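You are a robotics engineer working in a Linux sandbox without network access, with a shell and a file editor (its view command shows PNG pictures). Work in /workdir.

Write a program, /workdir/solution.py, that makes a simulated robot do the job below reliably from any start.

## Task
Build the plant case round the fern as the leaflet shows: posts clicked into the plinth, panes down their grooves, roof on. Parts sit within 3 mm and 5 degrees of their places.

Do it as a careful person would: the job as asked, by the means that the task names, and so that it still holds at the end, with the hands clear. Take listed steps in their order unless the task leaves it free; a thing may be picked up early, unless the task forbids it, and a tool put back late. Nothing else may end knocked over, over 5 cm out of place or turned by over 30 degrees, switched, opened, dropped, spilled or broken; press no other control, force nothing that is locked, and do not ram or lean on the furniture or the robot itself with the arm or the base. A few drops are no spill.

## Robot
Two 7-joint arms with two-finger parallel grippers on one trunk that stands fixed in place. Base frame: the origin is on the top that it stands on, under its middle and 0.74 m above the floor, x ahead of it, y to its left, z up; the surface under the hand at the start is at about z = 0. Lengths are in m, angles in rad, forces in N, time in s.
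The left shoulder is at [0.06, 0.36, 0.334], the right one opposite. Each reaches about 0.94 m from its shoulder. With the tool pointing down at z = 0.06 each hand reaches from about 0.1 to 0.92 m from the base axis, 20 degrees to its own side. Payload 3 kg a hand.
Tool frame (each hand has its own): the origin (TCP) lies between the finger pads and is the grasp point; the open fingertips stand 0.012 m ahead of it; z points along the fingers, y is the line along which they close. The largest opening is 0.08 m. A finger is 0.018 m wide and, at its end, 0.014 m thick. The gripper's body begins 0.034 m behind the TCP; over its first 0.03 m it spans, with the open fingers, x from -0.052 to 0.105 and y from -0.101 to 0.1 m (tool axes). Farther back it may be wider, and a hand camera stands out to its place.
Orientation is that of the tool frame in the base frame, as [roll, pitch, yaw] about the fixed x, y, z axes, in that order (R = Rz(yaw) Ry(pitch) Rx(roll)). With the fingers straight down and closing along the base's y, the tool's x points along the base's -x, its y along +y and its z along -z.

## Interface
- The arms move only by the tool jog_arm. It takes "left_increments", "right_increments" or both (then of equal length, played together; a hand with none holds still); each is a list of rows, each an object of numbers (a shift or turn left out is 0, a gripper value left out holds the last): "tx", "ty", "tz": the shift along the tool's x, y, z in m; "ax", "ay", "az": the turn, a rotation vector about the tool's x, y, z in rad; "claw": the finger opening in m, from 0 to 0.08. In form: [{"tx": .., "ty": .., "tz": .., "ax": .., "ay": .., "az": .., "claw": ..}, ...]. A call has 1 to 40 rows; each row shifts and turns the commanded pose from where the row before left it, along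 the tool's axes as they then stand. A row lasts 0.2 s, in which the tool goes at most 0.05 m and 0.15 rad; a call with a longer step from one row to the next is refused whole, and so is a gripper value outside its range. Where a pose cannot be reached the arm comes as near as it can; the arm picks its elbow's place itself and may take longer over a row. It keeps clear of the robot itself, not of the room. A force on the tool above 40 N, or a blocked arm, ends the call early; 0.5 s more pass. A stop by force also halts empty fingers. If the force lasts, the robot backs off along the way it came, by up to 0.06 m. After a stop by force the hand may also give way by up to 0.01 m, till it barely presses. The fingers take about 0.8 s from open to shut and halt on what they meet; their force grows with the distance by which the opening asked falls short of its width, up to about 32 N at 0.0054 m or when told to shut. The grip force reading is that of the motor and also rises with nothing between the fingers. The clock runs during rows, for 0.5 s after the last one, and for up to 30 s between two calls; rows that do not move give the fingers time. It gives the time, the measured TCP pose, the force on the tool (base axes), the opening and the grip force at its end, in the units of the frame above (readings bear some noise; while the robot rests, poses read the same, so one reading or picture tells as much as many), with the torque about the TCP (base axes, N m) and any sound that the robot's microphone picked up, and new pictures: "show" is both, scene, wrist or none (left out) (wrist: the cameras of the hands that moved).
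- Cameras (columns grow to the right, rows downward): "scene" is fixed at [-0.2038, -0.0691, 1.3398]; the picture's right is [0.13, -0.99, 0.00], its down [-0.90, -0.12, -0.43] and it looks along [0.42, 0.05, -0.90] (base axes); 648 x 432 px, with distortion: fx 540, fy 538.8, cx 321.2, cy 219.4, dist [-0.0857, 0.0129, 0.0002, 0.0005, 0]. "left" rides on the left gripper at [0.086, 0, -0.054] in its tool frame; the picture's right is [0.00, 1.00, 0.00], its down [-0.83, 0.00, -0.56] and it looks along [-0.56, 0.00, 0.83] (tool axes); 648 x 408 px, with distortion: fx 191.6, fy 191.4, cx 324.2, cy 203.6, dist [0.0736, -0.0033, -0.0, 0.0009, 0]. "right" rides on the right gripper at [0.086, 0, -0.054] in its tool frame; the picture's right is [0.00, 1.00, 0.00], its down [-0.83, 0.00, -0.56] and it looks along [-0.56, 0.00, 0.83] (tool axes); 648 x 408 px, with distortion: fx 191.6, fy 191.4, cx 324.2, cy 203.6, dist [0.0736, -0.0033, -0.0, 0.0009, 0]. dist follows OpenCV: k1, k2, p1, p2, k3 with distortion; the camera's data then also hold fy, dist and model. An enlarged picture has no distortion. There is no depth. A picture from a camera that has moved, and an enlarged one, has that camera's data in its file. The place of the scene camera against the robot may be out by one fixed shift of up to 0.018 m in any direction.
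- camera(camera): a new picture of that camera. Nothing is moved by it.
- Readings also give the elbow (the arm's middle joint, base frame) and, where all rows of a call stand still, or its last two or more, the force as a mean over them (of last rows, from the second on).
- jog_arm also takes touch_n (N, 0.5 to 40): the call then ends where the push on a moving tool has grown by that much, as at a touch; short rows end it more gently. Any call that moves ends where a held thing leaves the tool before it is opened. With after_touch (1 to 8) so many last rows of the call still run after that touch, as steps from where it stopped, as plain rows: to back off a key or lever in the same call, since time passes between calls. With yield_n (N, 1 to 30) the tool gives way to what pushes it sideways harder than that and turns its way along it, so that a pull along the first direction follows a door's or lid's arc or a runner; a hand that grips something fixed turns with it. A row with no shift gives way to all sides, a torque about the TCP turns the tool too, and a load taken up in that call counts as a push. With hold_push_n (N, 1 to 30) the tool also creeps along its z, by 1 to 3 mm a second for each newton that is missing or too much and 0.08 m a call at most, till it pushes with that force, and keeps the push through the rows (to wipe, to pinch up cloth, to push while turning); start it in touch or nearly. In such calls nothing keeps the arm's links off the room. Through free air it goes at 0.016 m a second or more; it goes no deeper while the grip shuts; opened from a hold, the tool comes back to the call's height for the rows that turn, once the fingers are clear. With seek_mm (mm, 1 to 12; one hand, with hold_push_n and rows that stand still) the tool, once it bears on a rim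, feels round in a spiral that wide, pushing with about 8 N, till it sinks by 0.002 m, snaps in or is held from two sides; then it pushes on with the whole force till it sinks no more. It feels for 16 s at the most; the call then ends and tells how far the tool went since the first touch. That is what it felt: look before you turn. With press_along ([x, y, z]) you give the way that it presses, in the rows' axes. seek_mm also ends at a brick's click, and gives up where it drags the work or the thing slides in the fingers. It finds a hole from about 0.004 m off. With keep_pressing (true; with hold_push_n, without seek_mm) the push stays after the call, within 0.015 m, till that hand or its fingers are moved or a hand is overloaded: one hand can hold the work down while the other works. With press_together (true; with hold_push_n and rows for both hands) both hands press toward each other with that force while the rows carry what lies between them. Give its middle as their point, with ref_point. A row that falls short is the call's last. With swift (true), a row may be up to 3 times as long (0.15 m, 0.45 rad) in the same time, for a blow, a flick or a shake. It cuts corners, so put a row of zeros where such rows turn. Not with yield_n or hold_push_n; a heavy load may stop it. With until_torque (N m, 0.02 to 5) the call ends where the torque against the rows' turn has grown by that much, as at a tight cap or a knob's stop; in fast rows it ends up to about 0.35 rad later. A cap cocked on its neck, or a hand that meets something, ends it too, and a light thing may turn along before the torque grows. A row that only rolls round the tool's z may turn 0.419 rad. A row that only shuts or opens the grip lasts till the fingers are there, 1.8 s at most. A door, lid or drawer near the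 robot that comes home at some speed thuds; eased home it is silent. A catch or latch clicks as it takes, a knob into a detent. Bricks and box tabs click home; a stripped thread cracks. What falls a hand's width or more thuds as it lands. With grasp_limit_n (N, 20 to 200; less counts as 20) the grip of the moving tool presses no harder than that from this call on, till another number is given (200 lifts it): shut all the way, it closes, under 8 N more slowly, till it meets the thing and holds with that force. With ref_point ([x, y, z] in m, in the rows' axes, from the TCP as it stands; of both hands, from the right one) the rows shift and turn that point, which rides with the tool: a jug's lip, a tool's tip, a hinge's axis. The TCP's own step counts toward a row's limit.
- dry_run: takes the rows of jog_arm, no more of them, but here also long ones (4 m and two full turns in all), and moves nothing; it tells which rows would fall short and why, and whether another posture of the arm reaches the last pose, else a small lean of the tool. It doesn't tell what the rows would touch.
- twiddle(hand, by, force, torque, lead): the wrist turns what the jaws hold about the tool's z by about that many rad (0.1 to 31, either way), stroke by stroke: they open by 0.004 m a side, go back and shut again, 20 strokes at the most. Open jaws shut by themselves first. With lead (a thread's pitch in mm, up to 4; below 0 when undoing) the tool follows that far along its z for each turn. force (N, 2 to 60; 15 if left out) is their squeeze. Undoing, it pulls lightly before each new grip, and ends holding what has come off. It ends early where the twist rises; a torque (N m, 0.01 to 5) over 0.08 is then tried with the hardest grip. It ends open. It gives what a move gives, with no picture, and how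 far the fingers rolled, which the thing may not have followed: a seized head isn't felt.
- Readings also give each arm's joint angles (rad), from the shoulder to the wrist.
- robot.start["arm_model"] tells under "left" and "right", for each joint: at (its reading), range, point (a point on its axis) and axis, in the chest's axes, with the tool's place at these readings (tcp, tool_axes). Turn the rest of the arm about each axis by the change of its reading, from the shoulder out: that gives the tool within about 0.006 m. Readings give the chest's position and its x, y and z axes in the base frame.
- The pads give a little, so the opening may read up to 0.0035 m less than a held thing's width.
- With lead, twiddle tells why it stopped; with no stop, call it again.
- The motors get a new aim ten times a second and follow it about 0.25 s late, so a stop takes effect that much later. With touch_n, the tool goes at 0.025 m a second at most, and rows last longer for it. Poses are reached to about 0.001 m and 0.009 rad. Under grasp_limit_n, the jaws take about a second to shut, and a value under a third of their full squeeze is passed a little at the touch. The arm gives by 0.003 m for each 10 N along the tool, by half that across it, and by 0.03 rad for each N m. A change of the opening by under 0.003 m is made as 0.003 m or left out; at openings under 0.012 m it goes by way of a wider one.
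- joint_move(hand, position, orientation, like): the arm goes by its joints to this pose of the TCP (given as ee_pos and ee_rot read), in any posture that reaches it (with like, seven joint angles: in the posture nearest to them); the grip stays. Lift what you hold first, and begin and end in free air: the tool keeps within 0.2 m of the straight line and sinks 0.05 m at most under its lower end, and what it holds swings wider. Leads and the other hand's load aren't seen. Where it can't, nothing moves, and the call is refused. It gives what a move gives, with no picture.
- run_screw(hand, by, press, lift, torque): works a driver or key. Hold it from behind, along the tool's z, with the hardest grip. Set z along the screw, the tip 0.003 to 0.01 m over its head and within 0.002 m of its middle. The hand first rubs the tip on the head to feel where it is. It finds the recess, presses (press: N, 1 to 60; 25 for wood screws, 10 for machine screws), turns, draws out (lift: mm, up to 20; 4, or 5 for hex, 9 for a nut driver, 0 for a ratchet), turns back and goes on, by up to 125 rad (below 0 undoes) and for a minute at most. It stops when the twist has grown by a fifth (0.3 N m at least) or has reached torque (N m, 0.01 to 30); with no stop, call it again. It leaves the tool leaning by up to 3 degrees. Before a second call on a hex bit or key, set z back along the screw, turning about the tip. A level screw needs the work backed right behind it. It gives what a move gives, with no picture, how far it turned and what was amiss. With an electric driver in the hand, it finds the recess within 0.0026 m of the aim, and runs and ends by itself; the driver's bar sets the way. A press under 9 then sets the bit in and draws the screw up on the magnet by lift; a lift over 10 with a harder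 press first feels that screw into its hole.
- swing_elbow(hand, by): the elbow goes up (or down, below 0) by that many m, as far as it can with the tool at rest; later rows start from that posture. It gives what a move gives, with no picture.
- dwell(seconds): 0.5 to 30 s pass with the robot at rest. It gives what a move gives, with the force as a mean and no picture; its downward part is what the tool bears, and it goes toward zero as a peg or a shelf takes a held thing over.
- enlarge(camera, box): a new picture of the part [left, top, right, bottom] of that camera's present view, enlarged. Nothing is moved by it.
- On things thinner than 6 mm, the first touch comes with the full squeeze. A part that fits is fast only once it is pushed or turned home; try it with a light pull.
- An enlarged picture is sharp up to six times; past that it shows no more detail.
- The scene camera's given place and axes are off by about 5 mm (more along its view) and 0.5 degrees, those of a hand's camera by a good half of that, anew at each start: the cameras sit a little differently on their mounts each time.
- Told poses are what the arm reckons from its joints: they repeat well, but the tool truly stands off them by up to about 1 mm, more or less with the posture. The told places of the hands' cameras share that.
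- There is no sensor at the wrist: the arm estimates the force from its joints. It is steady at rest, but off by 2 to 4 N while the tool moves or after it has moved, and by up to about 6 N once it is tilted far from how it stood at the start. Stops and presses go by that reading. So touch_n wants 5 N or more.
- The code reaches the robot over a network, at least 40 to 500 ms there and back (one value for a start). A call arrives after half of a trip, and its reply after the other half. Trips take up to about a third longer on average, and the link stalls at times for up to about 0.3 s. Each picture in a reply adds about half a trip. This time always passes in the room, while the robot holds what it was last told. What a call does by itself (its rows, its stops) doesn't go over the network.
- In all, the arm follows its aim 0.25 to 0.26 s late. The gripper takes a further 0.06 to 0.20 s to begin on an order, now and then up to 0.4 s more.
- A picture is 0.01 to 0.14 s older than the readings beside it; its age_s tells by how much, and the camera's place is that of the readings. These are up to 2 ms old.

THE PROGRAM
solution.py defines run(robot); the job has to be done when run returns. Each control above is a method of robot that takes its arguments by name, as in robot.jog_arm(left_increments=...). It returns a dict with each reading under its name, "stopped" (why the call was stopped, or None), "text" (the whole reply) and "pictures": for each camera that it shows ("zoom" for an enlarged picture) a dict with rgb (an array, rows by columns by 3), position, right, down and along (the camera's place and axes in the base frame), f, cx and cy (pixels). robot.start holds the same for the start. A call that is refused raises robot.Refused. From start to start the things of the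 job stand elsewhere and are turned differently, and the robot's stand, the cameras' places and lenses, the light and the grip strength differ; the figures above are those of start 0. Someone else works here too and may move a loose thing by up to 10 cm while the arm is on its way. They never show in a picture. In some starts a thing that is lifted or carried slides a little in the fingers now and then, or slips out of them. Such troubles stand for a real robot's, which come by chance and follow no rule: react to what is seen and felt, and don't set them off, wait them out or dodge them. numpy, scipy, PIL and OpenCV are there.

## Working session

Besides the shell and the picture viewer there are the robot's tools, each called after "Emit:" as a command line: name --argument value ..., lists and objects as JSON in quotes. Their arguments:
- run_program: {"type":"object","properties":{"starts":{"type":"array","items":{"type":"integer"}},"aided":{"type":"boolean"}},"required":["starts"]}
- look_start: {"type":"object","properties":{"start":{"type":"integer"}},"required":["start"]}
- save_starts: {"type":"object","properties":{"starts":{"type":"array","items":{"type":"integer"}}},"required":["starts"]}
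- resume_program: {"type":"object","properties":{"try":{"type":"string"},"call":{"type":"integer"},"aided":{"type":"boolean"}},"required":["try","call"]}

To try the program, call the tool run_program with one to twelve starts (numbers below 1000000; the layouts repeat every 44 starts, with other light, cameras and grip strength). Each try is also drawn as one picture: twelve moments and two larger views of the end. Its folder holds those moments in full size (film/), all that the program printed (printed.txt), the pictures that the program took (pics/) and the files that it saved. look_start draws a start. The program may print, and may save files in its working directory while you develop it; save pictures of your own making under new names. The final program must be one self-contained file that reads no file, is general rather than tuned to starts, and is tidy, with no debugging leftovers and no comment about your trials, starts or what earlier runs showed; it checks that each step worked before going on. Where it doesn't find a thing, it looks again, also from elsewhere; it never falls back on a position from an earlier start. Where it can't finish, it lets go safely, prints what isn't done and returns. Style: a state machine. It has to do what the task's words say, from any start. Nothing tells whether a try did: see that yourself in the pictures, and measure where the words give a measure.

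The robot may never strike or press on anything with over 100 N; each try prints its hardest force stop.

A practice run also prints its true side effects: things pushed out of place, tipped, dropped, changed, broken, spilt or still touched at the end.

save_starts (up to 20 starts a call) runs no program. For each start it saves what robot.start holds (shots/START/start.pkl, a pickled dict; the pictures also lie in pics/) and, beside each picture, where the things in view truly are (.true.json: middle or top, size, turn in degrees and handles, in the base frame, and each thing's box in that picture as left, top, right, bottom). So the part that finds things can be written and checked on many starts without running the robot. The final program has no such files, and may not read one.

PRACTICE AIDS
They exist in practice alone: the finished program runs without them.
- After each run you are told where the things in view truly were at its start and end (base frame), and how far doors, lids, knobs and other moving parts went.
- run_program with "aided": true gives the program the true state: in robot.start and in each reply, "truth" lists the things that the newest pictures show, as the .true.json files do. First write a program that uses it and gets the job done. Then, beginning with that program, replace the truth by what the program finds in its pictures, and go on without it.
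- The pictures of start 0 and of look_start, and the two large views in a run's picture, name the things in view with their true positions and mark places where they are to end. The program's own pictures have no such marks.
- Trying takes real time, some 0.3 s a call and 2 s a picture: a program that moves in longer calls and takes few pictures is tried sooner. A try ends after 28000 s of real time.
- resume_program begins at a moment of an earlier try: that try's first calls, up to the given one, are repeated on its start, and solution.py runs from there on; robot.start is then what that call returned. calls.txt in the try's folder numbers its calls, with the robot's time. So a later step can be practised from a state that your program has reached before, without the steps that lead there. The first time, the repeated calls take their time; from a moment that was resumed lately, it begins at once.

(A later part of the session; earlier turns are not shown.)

```bash
cd /workdir && ls && wc -l dev/m*.py && cat build.sh
```

```text
__pycache__
bak
build.sh
dev
pics
runs
shots
solution.py
start0
tools
view
   83 dev/m0_head.py
  341 dev/m1_motion.py
  365 dev/m2_vision.py
  139 dev/m2b_find.py
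  196 dev/m3_parts.py
  543 dev/m4_job.py
 1667 total
#!/bin/bash
# build.sh dev [RUN CALL] -> solution.py with recorder (resuming from a snapshot) ; build.sh final -> tidy
cd /workdir
if [ "$1" = final ]; then
  cat dev/m0_head.py dev/m1_motion.py dev/m2_vision.py dev/m2b_find.py dev/m3_parts.py dev/m4_job.py | python3 tools/strip.py > solution.py
else
  cat dev/m0_head.py dev/m1_motion.py dev/m2_vision.py dev/m2b_find.py dev/m3_parts.py dev/m4_job.py dev/rec.py > solution.py
  [ -n "$2" ] && echo "RESUME=('$2',$3)" >> solution.py
fi
python3 -m py_compile solution.py && wc -l solution.py
```

```bash
cd /workdir && cat dev/m0_head.py dev/m1_motion.py
```

```text
"""Builds the plant case round the fern: fern, four posts, long panes, short panes, roof."""
from contextlib import suppress
from dataclasses import dataclass
from functools import lru_cache
from itertools import product

import cv2
import numpy as np
from scipy.sparse.csgraph import dijkstra
from scipy.spatial.transform import Rotation

UP = np.array([0.0, 0.0, 1.0])
EX, EY, EZ = np.eye(3)
DEG = np.pi / 180


class Trouble(Exception):
    """A step did not work; the state machine looks again and tries anew."""


# ---------------------------------------------------------------- frames

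def turn(vector):
    return Rotation.from_rotvec(vector).as_matrix()


def turn_of(matrix):
    return Rotation.from_matrix(matrix).as_rotvec()


def frame(position=(0, 0, 0), rotation=np.eye(3)):
    out = np.eye(4)
    out[:3, :3], out[:3, 3] = rotation, position
    return out


def upright(position, yaw=0.0):
    return frame(position, turn(UP * yaw))


def shifted(pose, by):
    return frame(pose[:3, 3] + by, pose[:3, :3])


def carry(pose, points):
    return np.asarray(points) @ pose[:3, :3].T + pose[:3, 3]


def inverse(pose):
    return frame(-pose[:3, :3].T @ pose[:3, 3], pose[:3, :3].T)


def between(a, b, share):
    spin = turn_of(b[:3, :3] @ a[:3, :3].T)
    return frame(a[:3, 3] + share * (b[:3, 3] - a[:3, 3]), turn(spin * share) @ a[:3, :3])


def gap(a, b):
    """Distance and angle between two poses."""
    return np.linalg.norm(a[:3, 3] - b[:3, 3]), np.linalg.norm(turn_of(a[:3, :3] @ b[:3, :3].T))


def yaw_of(pose):
    return np.arctan2(pose[1, 0], pose[0, 0])


def lean_of(pose):
    return np.arccos(np.clip(pose[2, 2], -1, 1))


def unit(vector):
    return vector / np.linalg.norm(vector, axis=-1, keepdims=True)


def wrap(angle, period=2 * np.pi):
    return (angle + period / 2) % period - period / 2


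def hand_down(position, yaw=0.0, tilt=0.0):
    """Fingers down, closing along y turned by yaw; a tilt lifts the camera's side."""
    return frame(position, turn(UP * yaw) @ np.diag([-1.0, 1.0, -1.0]) @ turn(EY * tilt))


# ---------------------------------------------------------------- kinematics and planning

SIDE_LIMIT = 0.62       # the arms keep within this of the middle, on either side
FRONT_LIMIT = 0.68
JOINT_MARGIN = np.array([0.06, 0.06, 0.06, 0.03, 0.06, 0.06, 0.06])
HOME = np.array([0.0, -0.5, 0.0, 2.3, 0.0, 1.3, 0.0])
PARKED = np.array([0.0, -0.7, 0.0, 1.7, 0.0, 1.5, 0.0])
NO_LOAD = np.zeros((0, 4))
BOARD = 0.009


def block(pose, half, top, bottom=0.0, radius=0.0):
    """An upright obstacle: a rectangle, rounded by a radius, between two heights."""
    return [pose[0, 3], pose[1, 3], yaw_of(pose), half[0], half[1], radius, bottom, top]


CAMERA_MAST = [block(frame(), (0.09, 0.035), 0.13, radius=0.02), block(frame([-0.06, 0, 0]), (0.04, 0.015), 0.4, radius=0.02),
               block(frame([-0.13, 0, 0]), (0.06, 0.015), 1.0, radius=0.02), block(frame(), (0.2, 0.15), 1.4, 1.0)]


def block_distance(points, blocks):
    """Distance of points (..., 3) from the nearest of the blocks."""
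    x, y, yaw, half_x, half_y, radius, bottom, top = np.array(blocks).T
    dx, dy, z = points[..., :1] - x, points[..., 1:2] - y, points[..., 2:]
    along = np.abs(dx * np.cos(yaw) + dy * np.sin(yaw)) - half_x
    across = np.abs(dy * np.cos(yaw) - dx * np.sin(yaw)) - half_y
    side = np.hypot(np.maximum(along, 0), np.maximum(across, 0)) - radius
    height = np.maximum(z - top, bottom - z)
    inside = np.minimum(np.maximum(side + np.minimum(np.maximum(along, across), 0), height), 0)
    return (np.hypot(np.maximum(side, 0), np.maximum(height, 0)) + inside).min(-1)


def hand_balls(opening):
    """Balls (x, y, z, radius) in the tool frame that cover the gripper; the first four are the fingers."""
    balls = [(0, side * (opening / 2 + out), z, radius) for out, z, radius in ((0.006, 0.003, 0.01), (0.015, -0.02, 0.014))
             for side in (-1, 1)]
    balls += [(0, y, z, 0.025) for y in np.linspace(-0.08, 0.08, 7) for z in (-0.056, -0.09, -0.125)]
    balls += [(x, y, -0.042, 0.009) for x in (-0.012, 0.012) for y in np.linspace(-0.094, 0.094, 11)]
    balls += [(0.086, 0, -0.06, 0.022), (0.05, 0, -0.08, 0.014), (-0.037, 0, -0.072, 0.025), (0, 0, -0.145, 0.048)]
    return np.array(balls)


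HAND_OUTLINE = np.array([(0, -0.08, -0.09, 0.065), (0, 0, -0.09, 0.065), (0, 0.08, -0.09, 0.065), (0.086, 0, -0.06, 0.062)])


class Chain:
    """Kinematics of one arm, for many postures at once."""

    def __init__(self, start, hand):
        model = start["arm_model"][hand]
        chest = frame(start["chest position"], np.array(start["chest axes"]).T)
        self.zero = np.array(model["at"])
        self.low, self.high = np.array(model["range"]).T + [JOINT_MARGIN, -JOINT_MARGIN]
        self.points = carry(chest, model["point"])
        self.axes = unit(np.array(model["axis"]) @ chest[:3, :3].T)
        self.tool = frame(carry(chest, model["tcp"]), turn(turn_of(chest[:3, :3] @ np.array(model["tool_axes"]).T)))
        self.skew = np.array([np.cross(np.eye(3), axis) for axis in self.axes])
        shoulder, _, upper, elbow, wrist, _, flange = self.points
        forearm = self.axes[4] * np.sign(self.axes[4] @ (wrist - elbow))
        balls = [(2, shoulder + share * (upper - shoulder), 0.065) for share in (0.55, 0.8)]
        balls += [(2, elbow + side * 0.05 * self.axes[3], 0.07) for side in (-1, 1)]
        balls += [(4, wrist - back * forearm, 0.065) for back in (0.36, 0.28, 0.2)]
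        balls += [(4, wrist - back * forearm + side * 0.06 * self.axes[5], 0.055)
                  for back in (0.12, 0.0) for side in (-1, 1)]
        balls += [(5, wrist, 0.06), (5, flange, 0.06), (5, flange - 0.035 * self.tool[:3, 2], 0.05)]
        self.ball_link, self.ball_at, self.ball_radius = (np.array(column) for column in zip(*balls))
        self.column = block(frame(shoulder), (0, 0), shoulder[2] + 0.07, radius=0.101)

    def links(self, q):
        """How each link is turned and shifted against the model's own posture."""
        rot, shift = np.eye(3)[None], np.zeros((1, 3))
        rots, shifts = [], []
        for k, skew in enumerate(self.skew):
            angle = (q[:, k] - self.zero[k])[:, None, None]
            joint = np.eye(3) + np.sin(angle) * skew + (1 - np.cos(angle)) * (skew @ skew)
            shift = shift + (rot @ (self.points[k] - joint @ self.points[k])[..., None])[..., 0]
            rot = rot @ joint
            rots.append(rot)
            shifts.append(shift)
        return np.stack(rots, 1), np.stack(shifts, 1)

    def forward(self, q):
        """Tool poses and Jacobians."""
        rots, shifts = self.links(q)
        poses = np.tile(np.eye(4), (len(q), 1, 1))
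        poses[:, :3, :3] = rots[:, 6] @ self.tool[:3, :3]
        poses[:, :3, 3] = rots[:, 6] @ self.tool[:3, 3] + shifts[:, 6]
        axes = (rots @ self.axes[..., None])[..., 0]
        levers = poses[:, None, :3, 3] - (rots @ self.points[..., None])[..., 0] - shifts
        return poses, np.concatenate([np.cross(axes, levers), axes], 2).transpose(0, 2, 1)

    def pose(self, q):
        return self.forward(q[None])[0][0]

    def solve(self, q, goals, rounds, bounded=True):
        """Least joint motion from q to the goals: the postures, and which of them got there."""
        q = q.copy()
        for _ in range(rounds + 1):
            poses, jacobian = self.forward(q)
            error = np.hstack([goals[..., :3, 3] - poses[:, :3, 3],
                               turn_of(goals[..., :3, :3] @ poses[:, :3, :3].transpose(0, 2, 1))])
            step = self.least_step(jacobian, error)
            if bounded:
                free = ~(((q <= self.low) & (step < 0)) | ((q >= self.high) & (step > 0)))
                step = self.least_step(jacobian * free[:, None], error)
            q += step / np.maximum(1, np.abs(step).max(1, keepdims=True) / 0.5)
            if bounded:
                q = np.clip(q, self.low, self.high)
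        return q, np.linalg.norm(error, axis=1) < 1e-3

    @staticmethod
    def least_step(jacobian, error):
        transposed = jacobian.transpose(0, 2, 1)
        return (transposed @ np.linalg.solve(jacobian @ transposed + 1e-4 * np.eye(6), error[..., None]))[..., 0]

    def balls(self, q, on_tool):
        """Middles (postures, balls, 3) and radii of the arm's balls, then of those on the tool."""
        link = np.r_[self.ball_link, np.full(len(on_tool), 6)]
        at = np.vstack([self.ball_at, carry(self.tool, on_tool[:, :3])])
        rots, shifts = self.links(q)
        return (rots[:, link] @ at[..., None])[..., 0] + shifts[:, link], np.r_[self.ball_radius, on_tool[:, 3]]

    def slack(self, q):
        return np.minimum(q - self.low, self.high - q)


class Arm:
    """One arm: its readings, its planned ways through the room, and its grip."""

    def __init__(self, job, hand):
        self.job, self.hand = job, hand
        self.chain = Chain(job.reply, hand)
        self.aim = self.pose            # the commanded pose
        self.mount = np.eye(4)          # how the camera truly sits, against its told place
        self.load = NO_LOAD
        self.random = np.random.default_rng(0)

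    @property
    def pose(self):
        reply = self.job.reply
        return frame(reply[self.hand + "_ee_pos"], Rotation.from_euler("xyz", reply[self.hand + "_ee_rot"]).as_matrix())

    @property
    def posture(self):
        return np.array(self.job.reply[self.hand + "_joint angles"])

    @property
    def opening(self):
        return self.job.reply[self.hand + "_opening"]

    def clearance(self, q, blocks, opening=None, load=None, their_posture=None):
        """For each posture, the least free space round the arm, the hand and what it holds."""
        other, links = self.job.other(self), len(self.chain.ball_link)
        tool = np.vstack([hand_balls(self.opening if opening is None else opening), self.load if load is None else load])
        at, radius = self.chain.balls(q, tool)
        floor = np.full(len(radius), BOARD)
        floor[links:links + 4] = -0.003
        free = np.minimum(block_distance(at, blocks + CAMERA_MAST + [other.chain.column]), at[..., 2] - floor)
        free = np.minimum(free, np.minimum(SIDE_LIMIT + self.outward(at[..., 1]), FRONT_LIMIT - at[..., 0]))
        free[:, 7:] = np.minimum(free[:, 7:], block_distance(at[:, 7:], [self.chain.column]))
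        free -= radius
        free[:, :links] -= 0.01
        their_posture = other.posture if their_posture is None else their_posture
        their_at, their_radius = other.chain.balls(their_posture[None], np.vstack([HAND_OUTLINE, other.load[::7]]))
        coarse = np.r_[np.arange(links), links + np.array([0, 5, 14, 23, 47]), len(radius) - 1]
        apart = np.linalg.norm(at[:, coarse, None] - their_at, axis=-1) - radius[coarse, None] - their_radius
        folded = np.linalg.norm(at[:, coarse[11:], None] - at[:, None, :2], axis=-1) - radius[coarse[11:], None] - radius[:2]
        return np.minimum(free.min(1), np.minimum(apart.min((1, 2)) - 0.03, folded.min((1, 2))))

    def room_along(self, poses, blocks, load=None):
        """The least free space round the arm while the tool moves straight through these poses."""
        postures = [self.posture]
        for a, b in zip([self.pose] + poses, poses):
            for share in (0.25, 0.5, 0.75, 1.0):
                q, good = self.chain.solve(postures[-1][None], between(a, b, share)[None], 5, bounded=False)
                if not good[0] or self.chain.slack(q).min() < -0.025:
                    return -1.0
                postures.append(q[0])
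        return self.clearance(np.array(postures[1:]), blocks, load=load).min()

    @staticmethod
    def outward(y):
        """The wall stands on the right; the left has a little more room."""
        return np.minimum(y, 0.1 - y)

    def postures(self, ways, blocks, opening=None, load=None, near=None, tries=24):
        """For each way (tool poses joined by straight moves): the cost and the best posture at its last pose."""
        count = len(ways)
        seeds = HOME + self.random.normal(size=(count, tries, 7)) * [0.6, 0.4, 0.8, 0.3, 1.0, 0.4, 1.5]
        near = self.posture if near is None else near
        seeds[:, 0] = near
        owner = np.repeat(np.arange(count), tries)
        q, good = self.chain.solve(np.clip(seeds.reshape(-1, 7), self.chain.low, self.chain.high),
                                   np.array([way[0] for way in ways])[owner], 30)
        q, owner = q[good], owner[good]
        strain, free = np.zeros(len(q)), np.ones(len(q))
        stages = [(0, 0.0)] + [(leg, share) for leg in range(1, len(ways[0])) for share in (0.25, 0.5, 0.75, 1.0)]
        for leg, share in stages:
            if not len(q):
                break
            if leg:
                goals = np.array([between(way[leg - 1], way[leg], share) for way in ways])
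                q, good = self.chain.solve(q, goals[owner], 3, bounded=False)
                free[~good] = -1
            slack = self.chain.slack(q)
            strain = np.maximum(strain, (np.maximum(0, 1 - slack / [0.4, 0.3, 0.4, 0.15, 0.4, 0.3, 0.4]) ** 2).sum(1))
            free = np.minimum(free, self.clearance(q, blocks, opening, load, PARKED))
            keep = (free > 0.002) & (slack.min(1) > -0.005)
            q, owner, strain, free = q[keep], owner[keep], strain[keep], free[keep]
        cost = (1.5 * strain + 3 * np.maximum(0, 1 - free / 0.025) ** 2 + 0.15 * np.linalg.norm(q - near, axis=1)
                + 0.3 * np.linalg.norm((q - HOME)[:, [0, 2, 4]], axis=1))
        costs, best = np.full(count, np.inf), np.zeros((count, 7))
        for k in np.argsort(-cost):
            costs[owner[k]], best[owner[k]] = cost[k], q[k]
        return costs, best

    def choose(self, ways, blocks, extra=0.0, **how):
        """The cheapest of the ways: its index and the posture at its last pose."""
        for tries in (24, 96):
            costs, best = self.postures(ways, blocks, tries=tries, **how)
            k = int(np.argmin(costs + extra))
            if np.isfinite(costs[k]):
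                return k, best[k]
        raise Trouble("the %s arm has no free posture for this" % self.hand)

    def vias(self, ends, count, blocks):
        """Free postures to go by: some above either end, the others round the line between them."""
        near = np.repeat(ends, count // 6, 0)
        raised = self.chain.forward(near)[0]
        raised[:, :3, 3] += self.random.uniform((-0.03, -0.03, 0.02), (0.03, 0.03, 0.25), (len(near), 3))
        spread = self.random.uniform(0.1, 0.7, (count, 1))
        vias = ends[0] + self.random.uniform(0.1, 0.9, (count, 1)) * (ends[1] - ends[0])
        vias += (self.random.normal(size=vias.shape) + [0, -0.7, 0, -0.7, 0, 0.3, 0]) * spread
        vias = np.clip(np.vstack([self.chain.solve(near, raised, 8)[0], vias]), self.chain.low, self.chain.high)
        return vias[self.clearance(vias, blocks) > 0.015]

    def route(self, goal, blocks):
        """Postures to go through, straight in the joints, that keep the arm and its load clear."""
        nodes = np.array([self.posture, goal])
        for count in (0, 90, 360):
            nodes = np.vstack([nodes, self.vias(nodes[:2], count, blocks)]) if count else nodes
            needs = np.minimum(self.clearance(nodes, blocks) - 0.003, 0.02)

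            @lru_cache(None)
            def free(a, b):
                share = np.linspace(0, 1, int(np.abs(nodes[b] - nodes[a]).max() / 0.04) + 6)
                need = np.minimum(0.02, np.minimum(needs[a] + 0.1 * share, needs[b] + 0.1 * (1 - share)))
                return all((self.clearance(nodes[a] + share[some, None] * (nodes[b] - nodes[a]), blocks) > need[some]).all()
                           for some in (slice(2, None, 5), slice(None)))

            lengths = np.linalg.norm(nodes[:, None] - nodes, axis=2) + 0.3
            for _ in range(1 + 3 * count):
                onward, path = dijkstra(lengths, indices=1, return_predecessors=True)[1], [0]
                while path[-1] != 1:
                    path.append(onward[path[-1]])
                blocked = [leg for leg in zip(path, path[1:]) if not free(*leg)]
                if not blocked:
                    return nodes[path[1:]]
                for a, b in blocked:
                    lengths[a, b] = lengths[b, a] = 1e3
        raise Trouble("the %s arm has no free way" % self.hand)

    def travel(self, goal, blocks):
        """Goes to a posture along a checked route, in pieces in which the tool keeps near a straight line."""
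        for end in self.route(goal, blocks):
            start = self.posture
            pieces = 1
            while not self.nearly_straight(start, end, pieces):
                pieces += 1
            for k in range(1, pieces + 1):
                self.swing(start + (end - start) * k / pieces)

    def swing(self, q):
        """One joint move. A refused one is made in halves, and a short one in rows."""
        start, pose = self.posture, self.chain.pose(q)
        try:
            stopped = self.job.call("joint_move", hand=self.hand, position=pose[:3, 3].tolist(), like=q.tolist(),
                                    orientation=Rotation.from_matrix(pose[:3, :3]).as_euler("xyz").tolist())["stopped"]
            self.aim = pose
        except self.job.robot.Refused:
            if np.abs(q - start).max() < 0.35:
                stopped = not self.move(pose)
            else:
                self.swing((start + q) / 2)
                if np.abs(q - self.posture).max() < 0.9 * np.abs(q - start).max():
                    return self.swing(q)
                stopped = True
        if stopped or gap(self.pose, pose)[0] > 0.01:
            self.aim = self.pose
            raise Trouble("the %s arm was stopped on its way" % self.hand)

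    def nearly_straight(self, start, end, pieces):
        share = np.linspace(0, 1, 2 * pieces + 1)[:, None]
        path = self.chain.forward(start + share * (end - start))[0][:, :3, 3]
        bulge = path[1::2] - (path[:-1:2] + path[2::2]) / 2
        return np.linalg.norm(bulge, axis=1).max() < 0.12 and bulge[:, 2].min() > -0.03

    def jog(self, rows, **how):
        return self.job.call("jog_arm", **{self.hand + "_increments": rows}, **how)

    def move(self, goal, step=0.03, **how):
        """Moves the tool straight to a pose; tells whether it got there."""
        start = self.aim
        distance, angle = gap(start, goal)
        count = int(min(40, max(1, np.ceil(distance / step), np.ceil(angle / 0.12))))
        rows = []
        for k in range(count):
            change = inverse(between(start, goal, k / count)) @ between(start, goal, (k + 1) / count)
            values = np.r_[change[:3, 3], turn_of(change[:3, :3])].round(6)
            rows.append(dict(zip(("tx", "ty", "tz", "ax", "ay", "az"), values.tolist())))
        self.aim = goal
        stopped = self.jog(rows, **how)["stopped"]
        if stopped:
            line = goal[:3, 3] - start[:3, 3]
            self.aim = between(start, goal, (self.pose - start)[:3, 3] @ line / max(line @ line, 1e-8))
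        distance, angle = gap(self.pose, self.aim)
        if distance > 0.006 or angle > 0.05:
            self.aim = self.pose
            return False
        return not stopped

    def lift(self, height, step=0.02, **how):
        return self.move(shifted(self.aim, UP * height), step, **how)

    def steer(self, held, target):
        """Brings a pose that rides with the tool to a target. The joints stick, so tiny turns are left out."""
        spin = target[:3, :3] @ (self.pose @ held)[:3, :3].T
        if np.linalg.norm(turn_of(spin)) > 0.007:
            self.move(frame(target[:3, 3], spin @ (self.aim @ held)[:3, :3]) @ inverse(held), 0.02, touch_n=12)
        self.move(frame(target[:3, 3] - self.pose[:3, :3] @ held[:3, 3], self.aim[:3, :3]), 0.02, touch_n=12)

    def settle(self, held, target):
        """The arm stands a little off its aim: shifts the aim till the readings show the pose over the target."""
        for _ in range(3):
            miss = (target - self.pose @ held)[:3, 3] * [1, 1, 0]
            if np.linalg.norm(miss) > 0.0003:
                self.move(shifted(self.aim, np.clip(miss, -0.002, 0.002)))

    def grip(self, opening, squeeze=200):
        self.jog([{"claw": float(opening)}], grasp_limit_n=squeeze)
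        return self.opening
```

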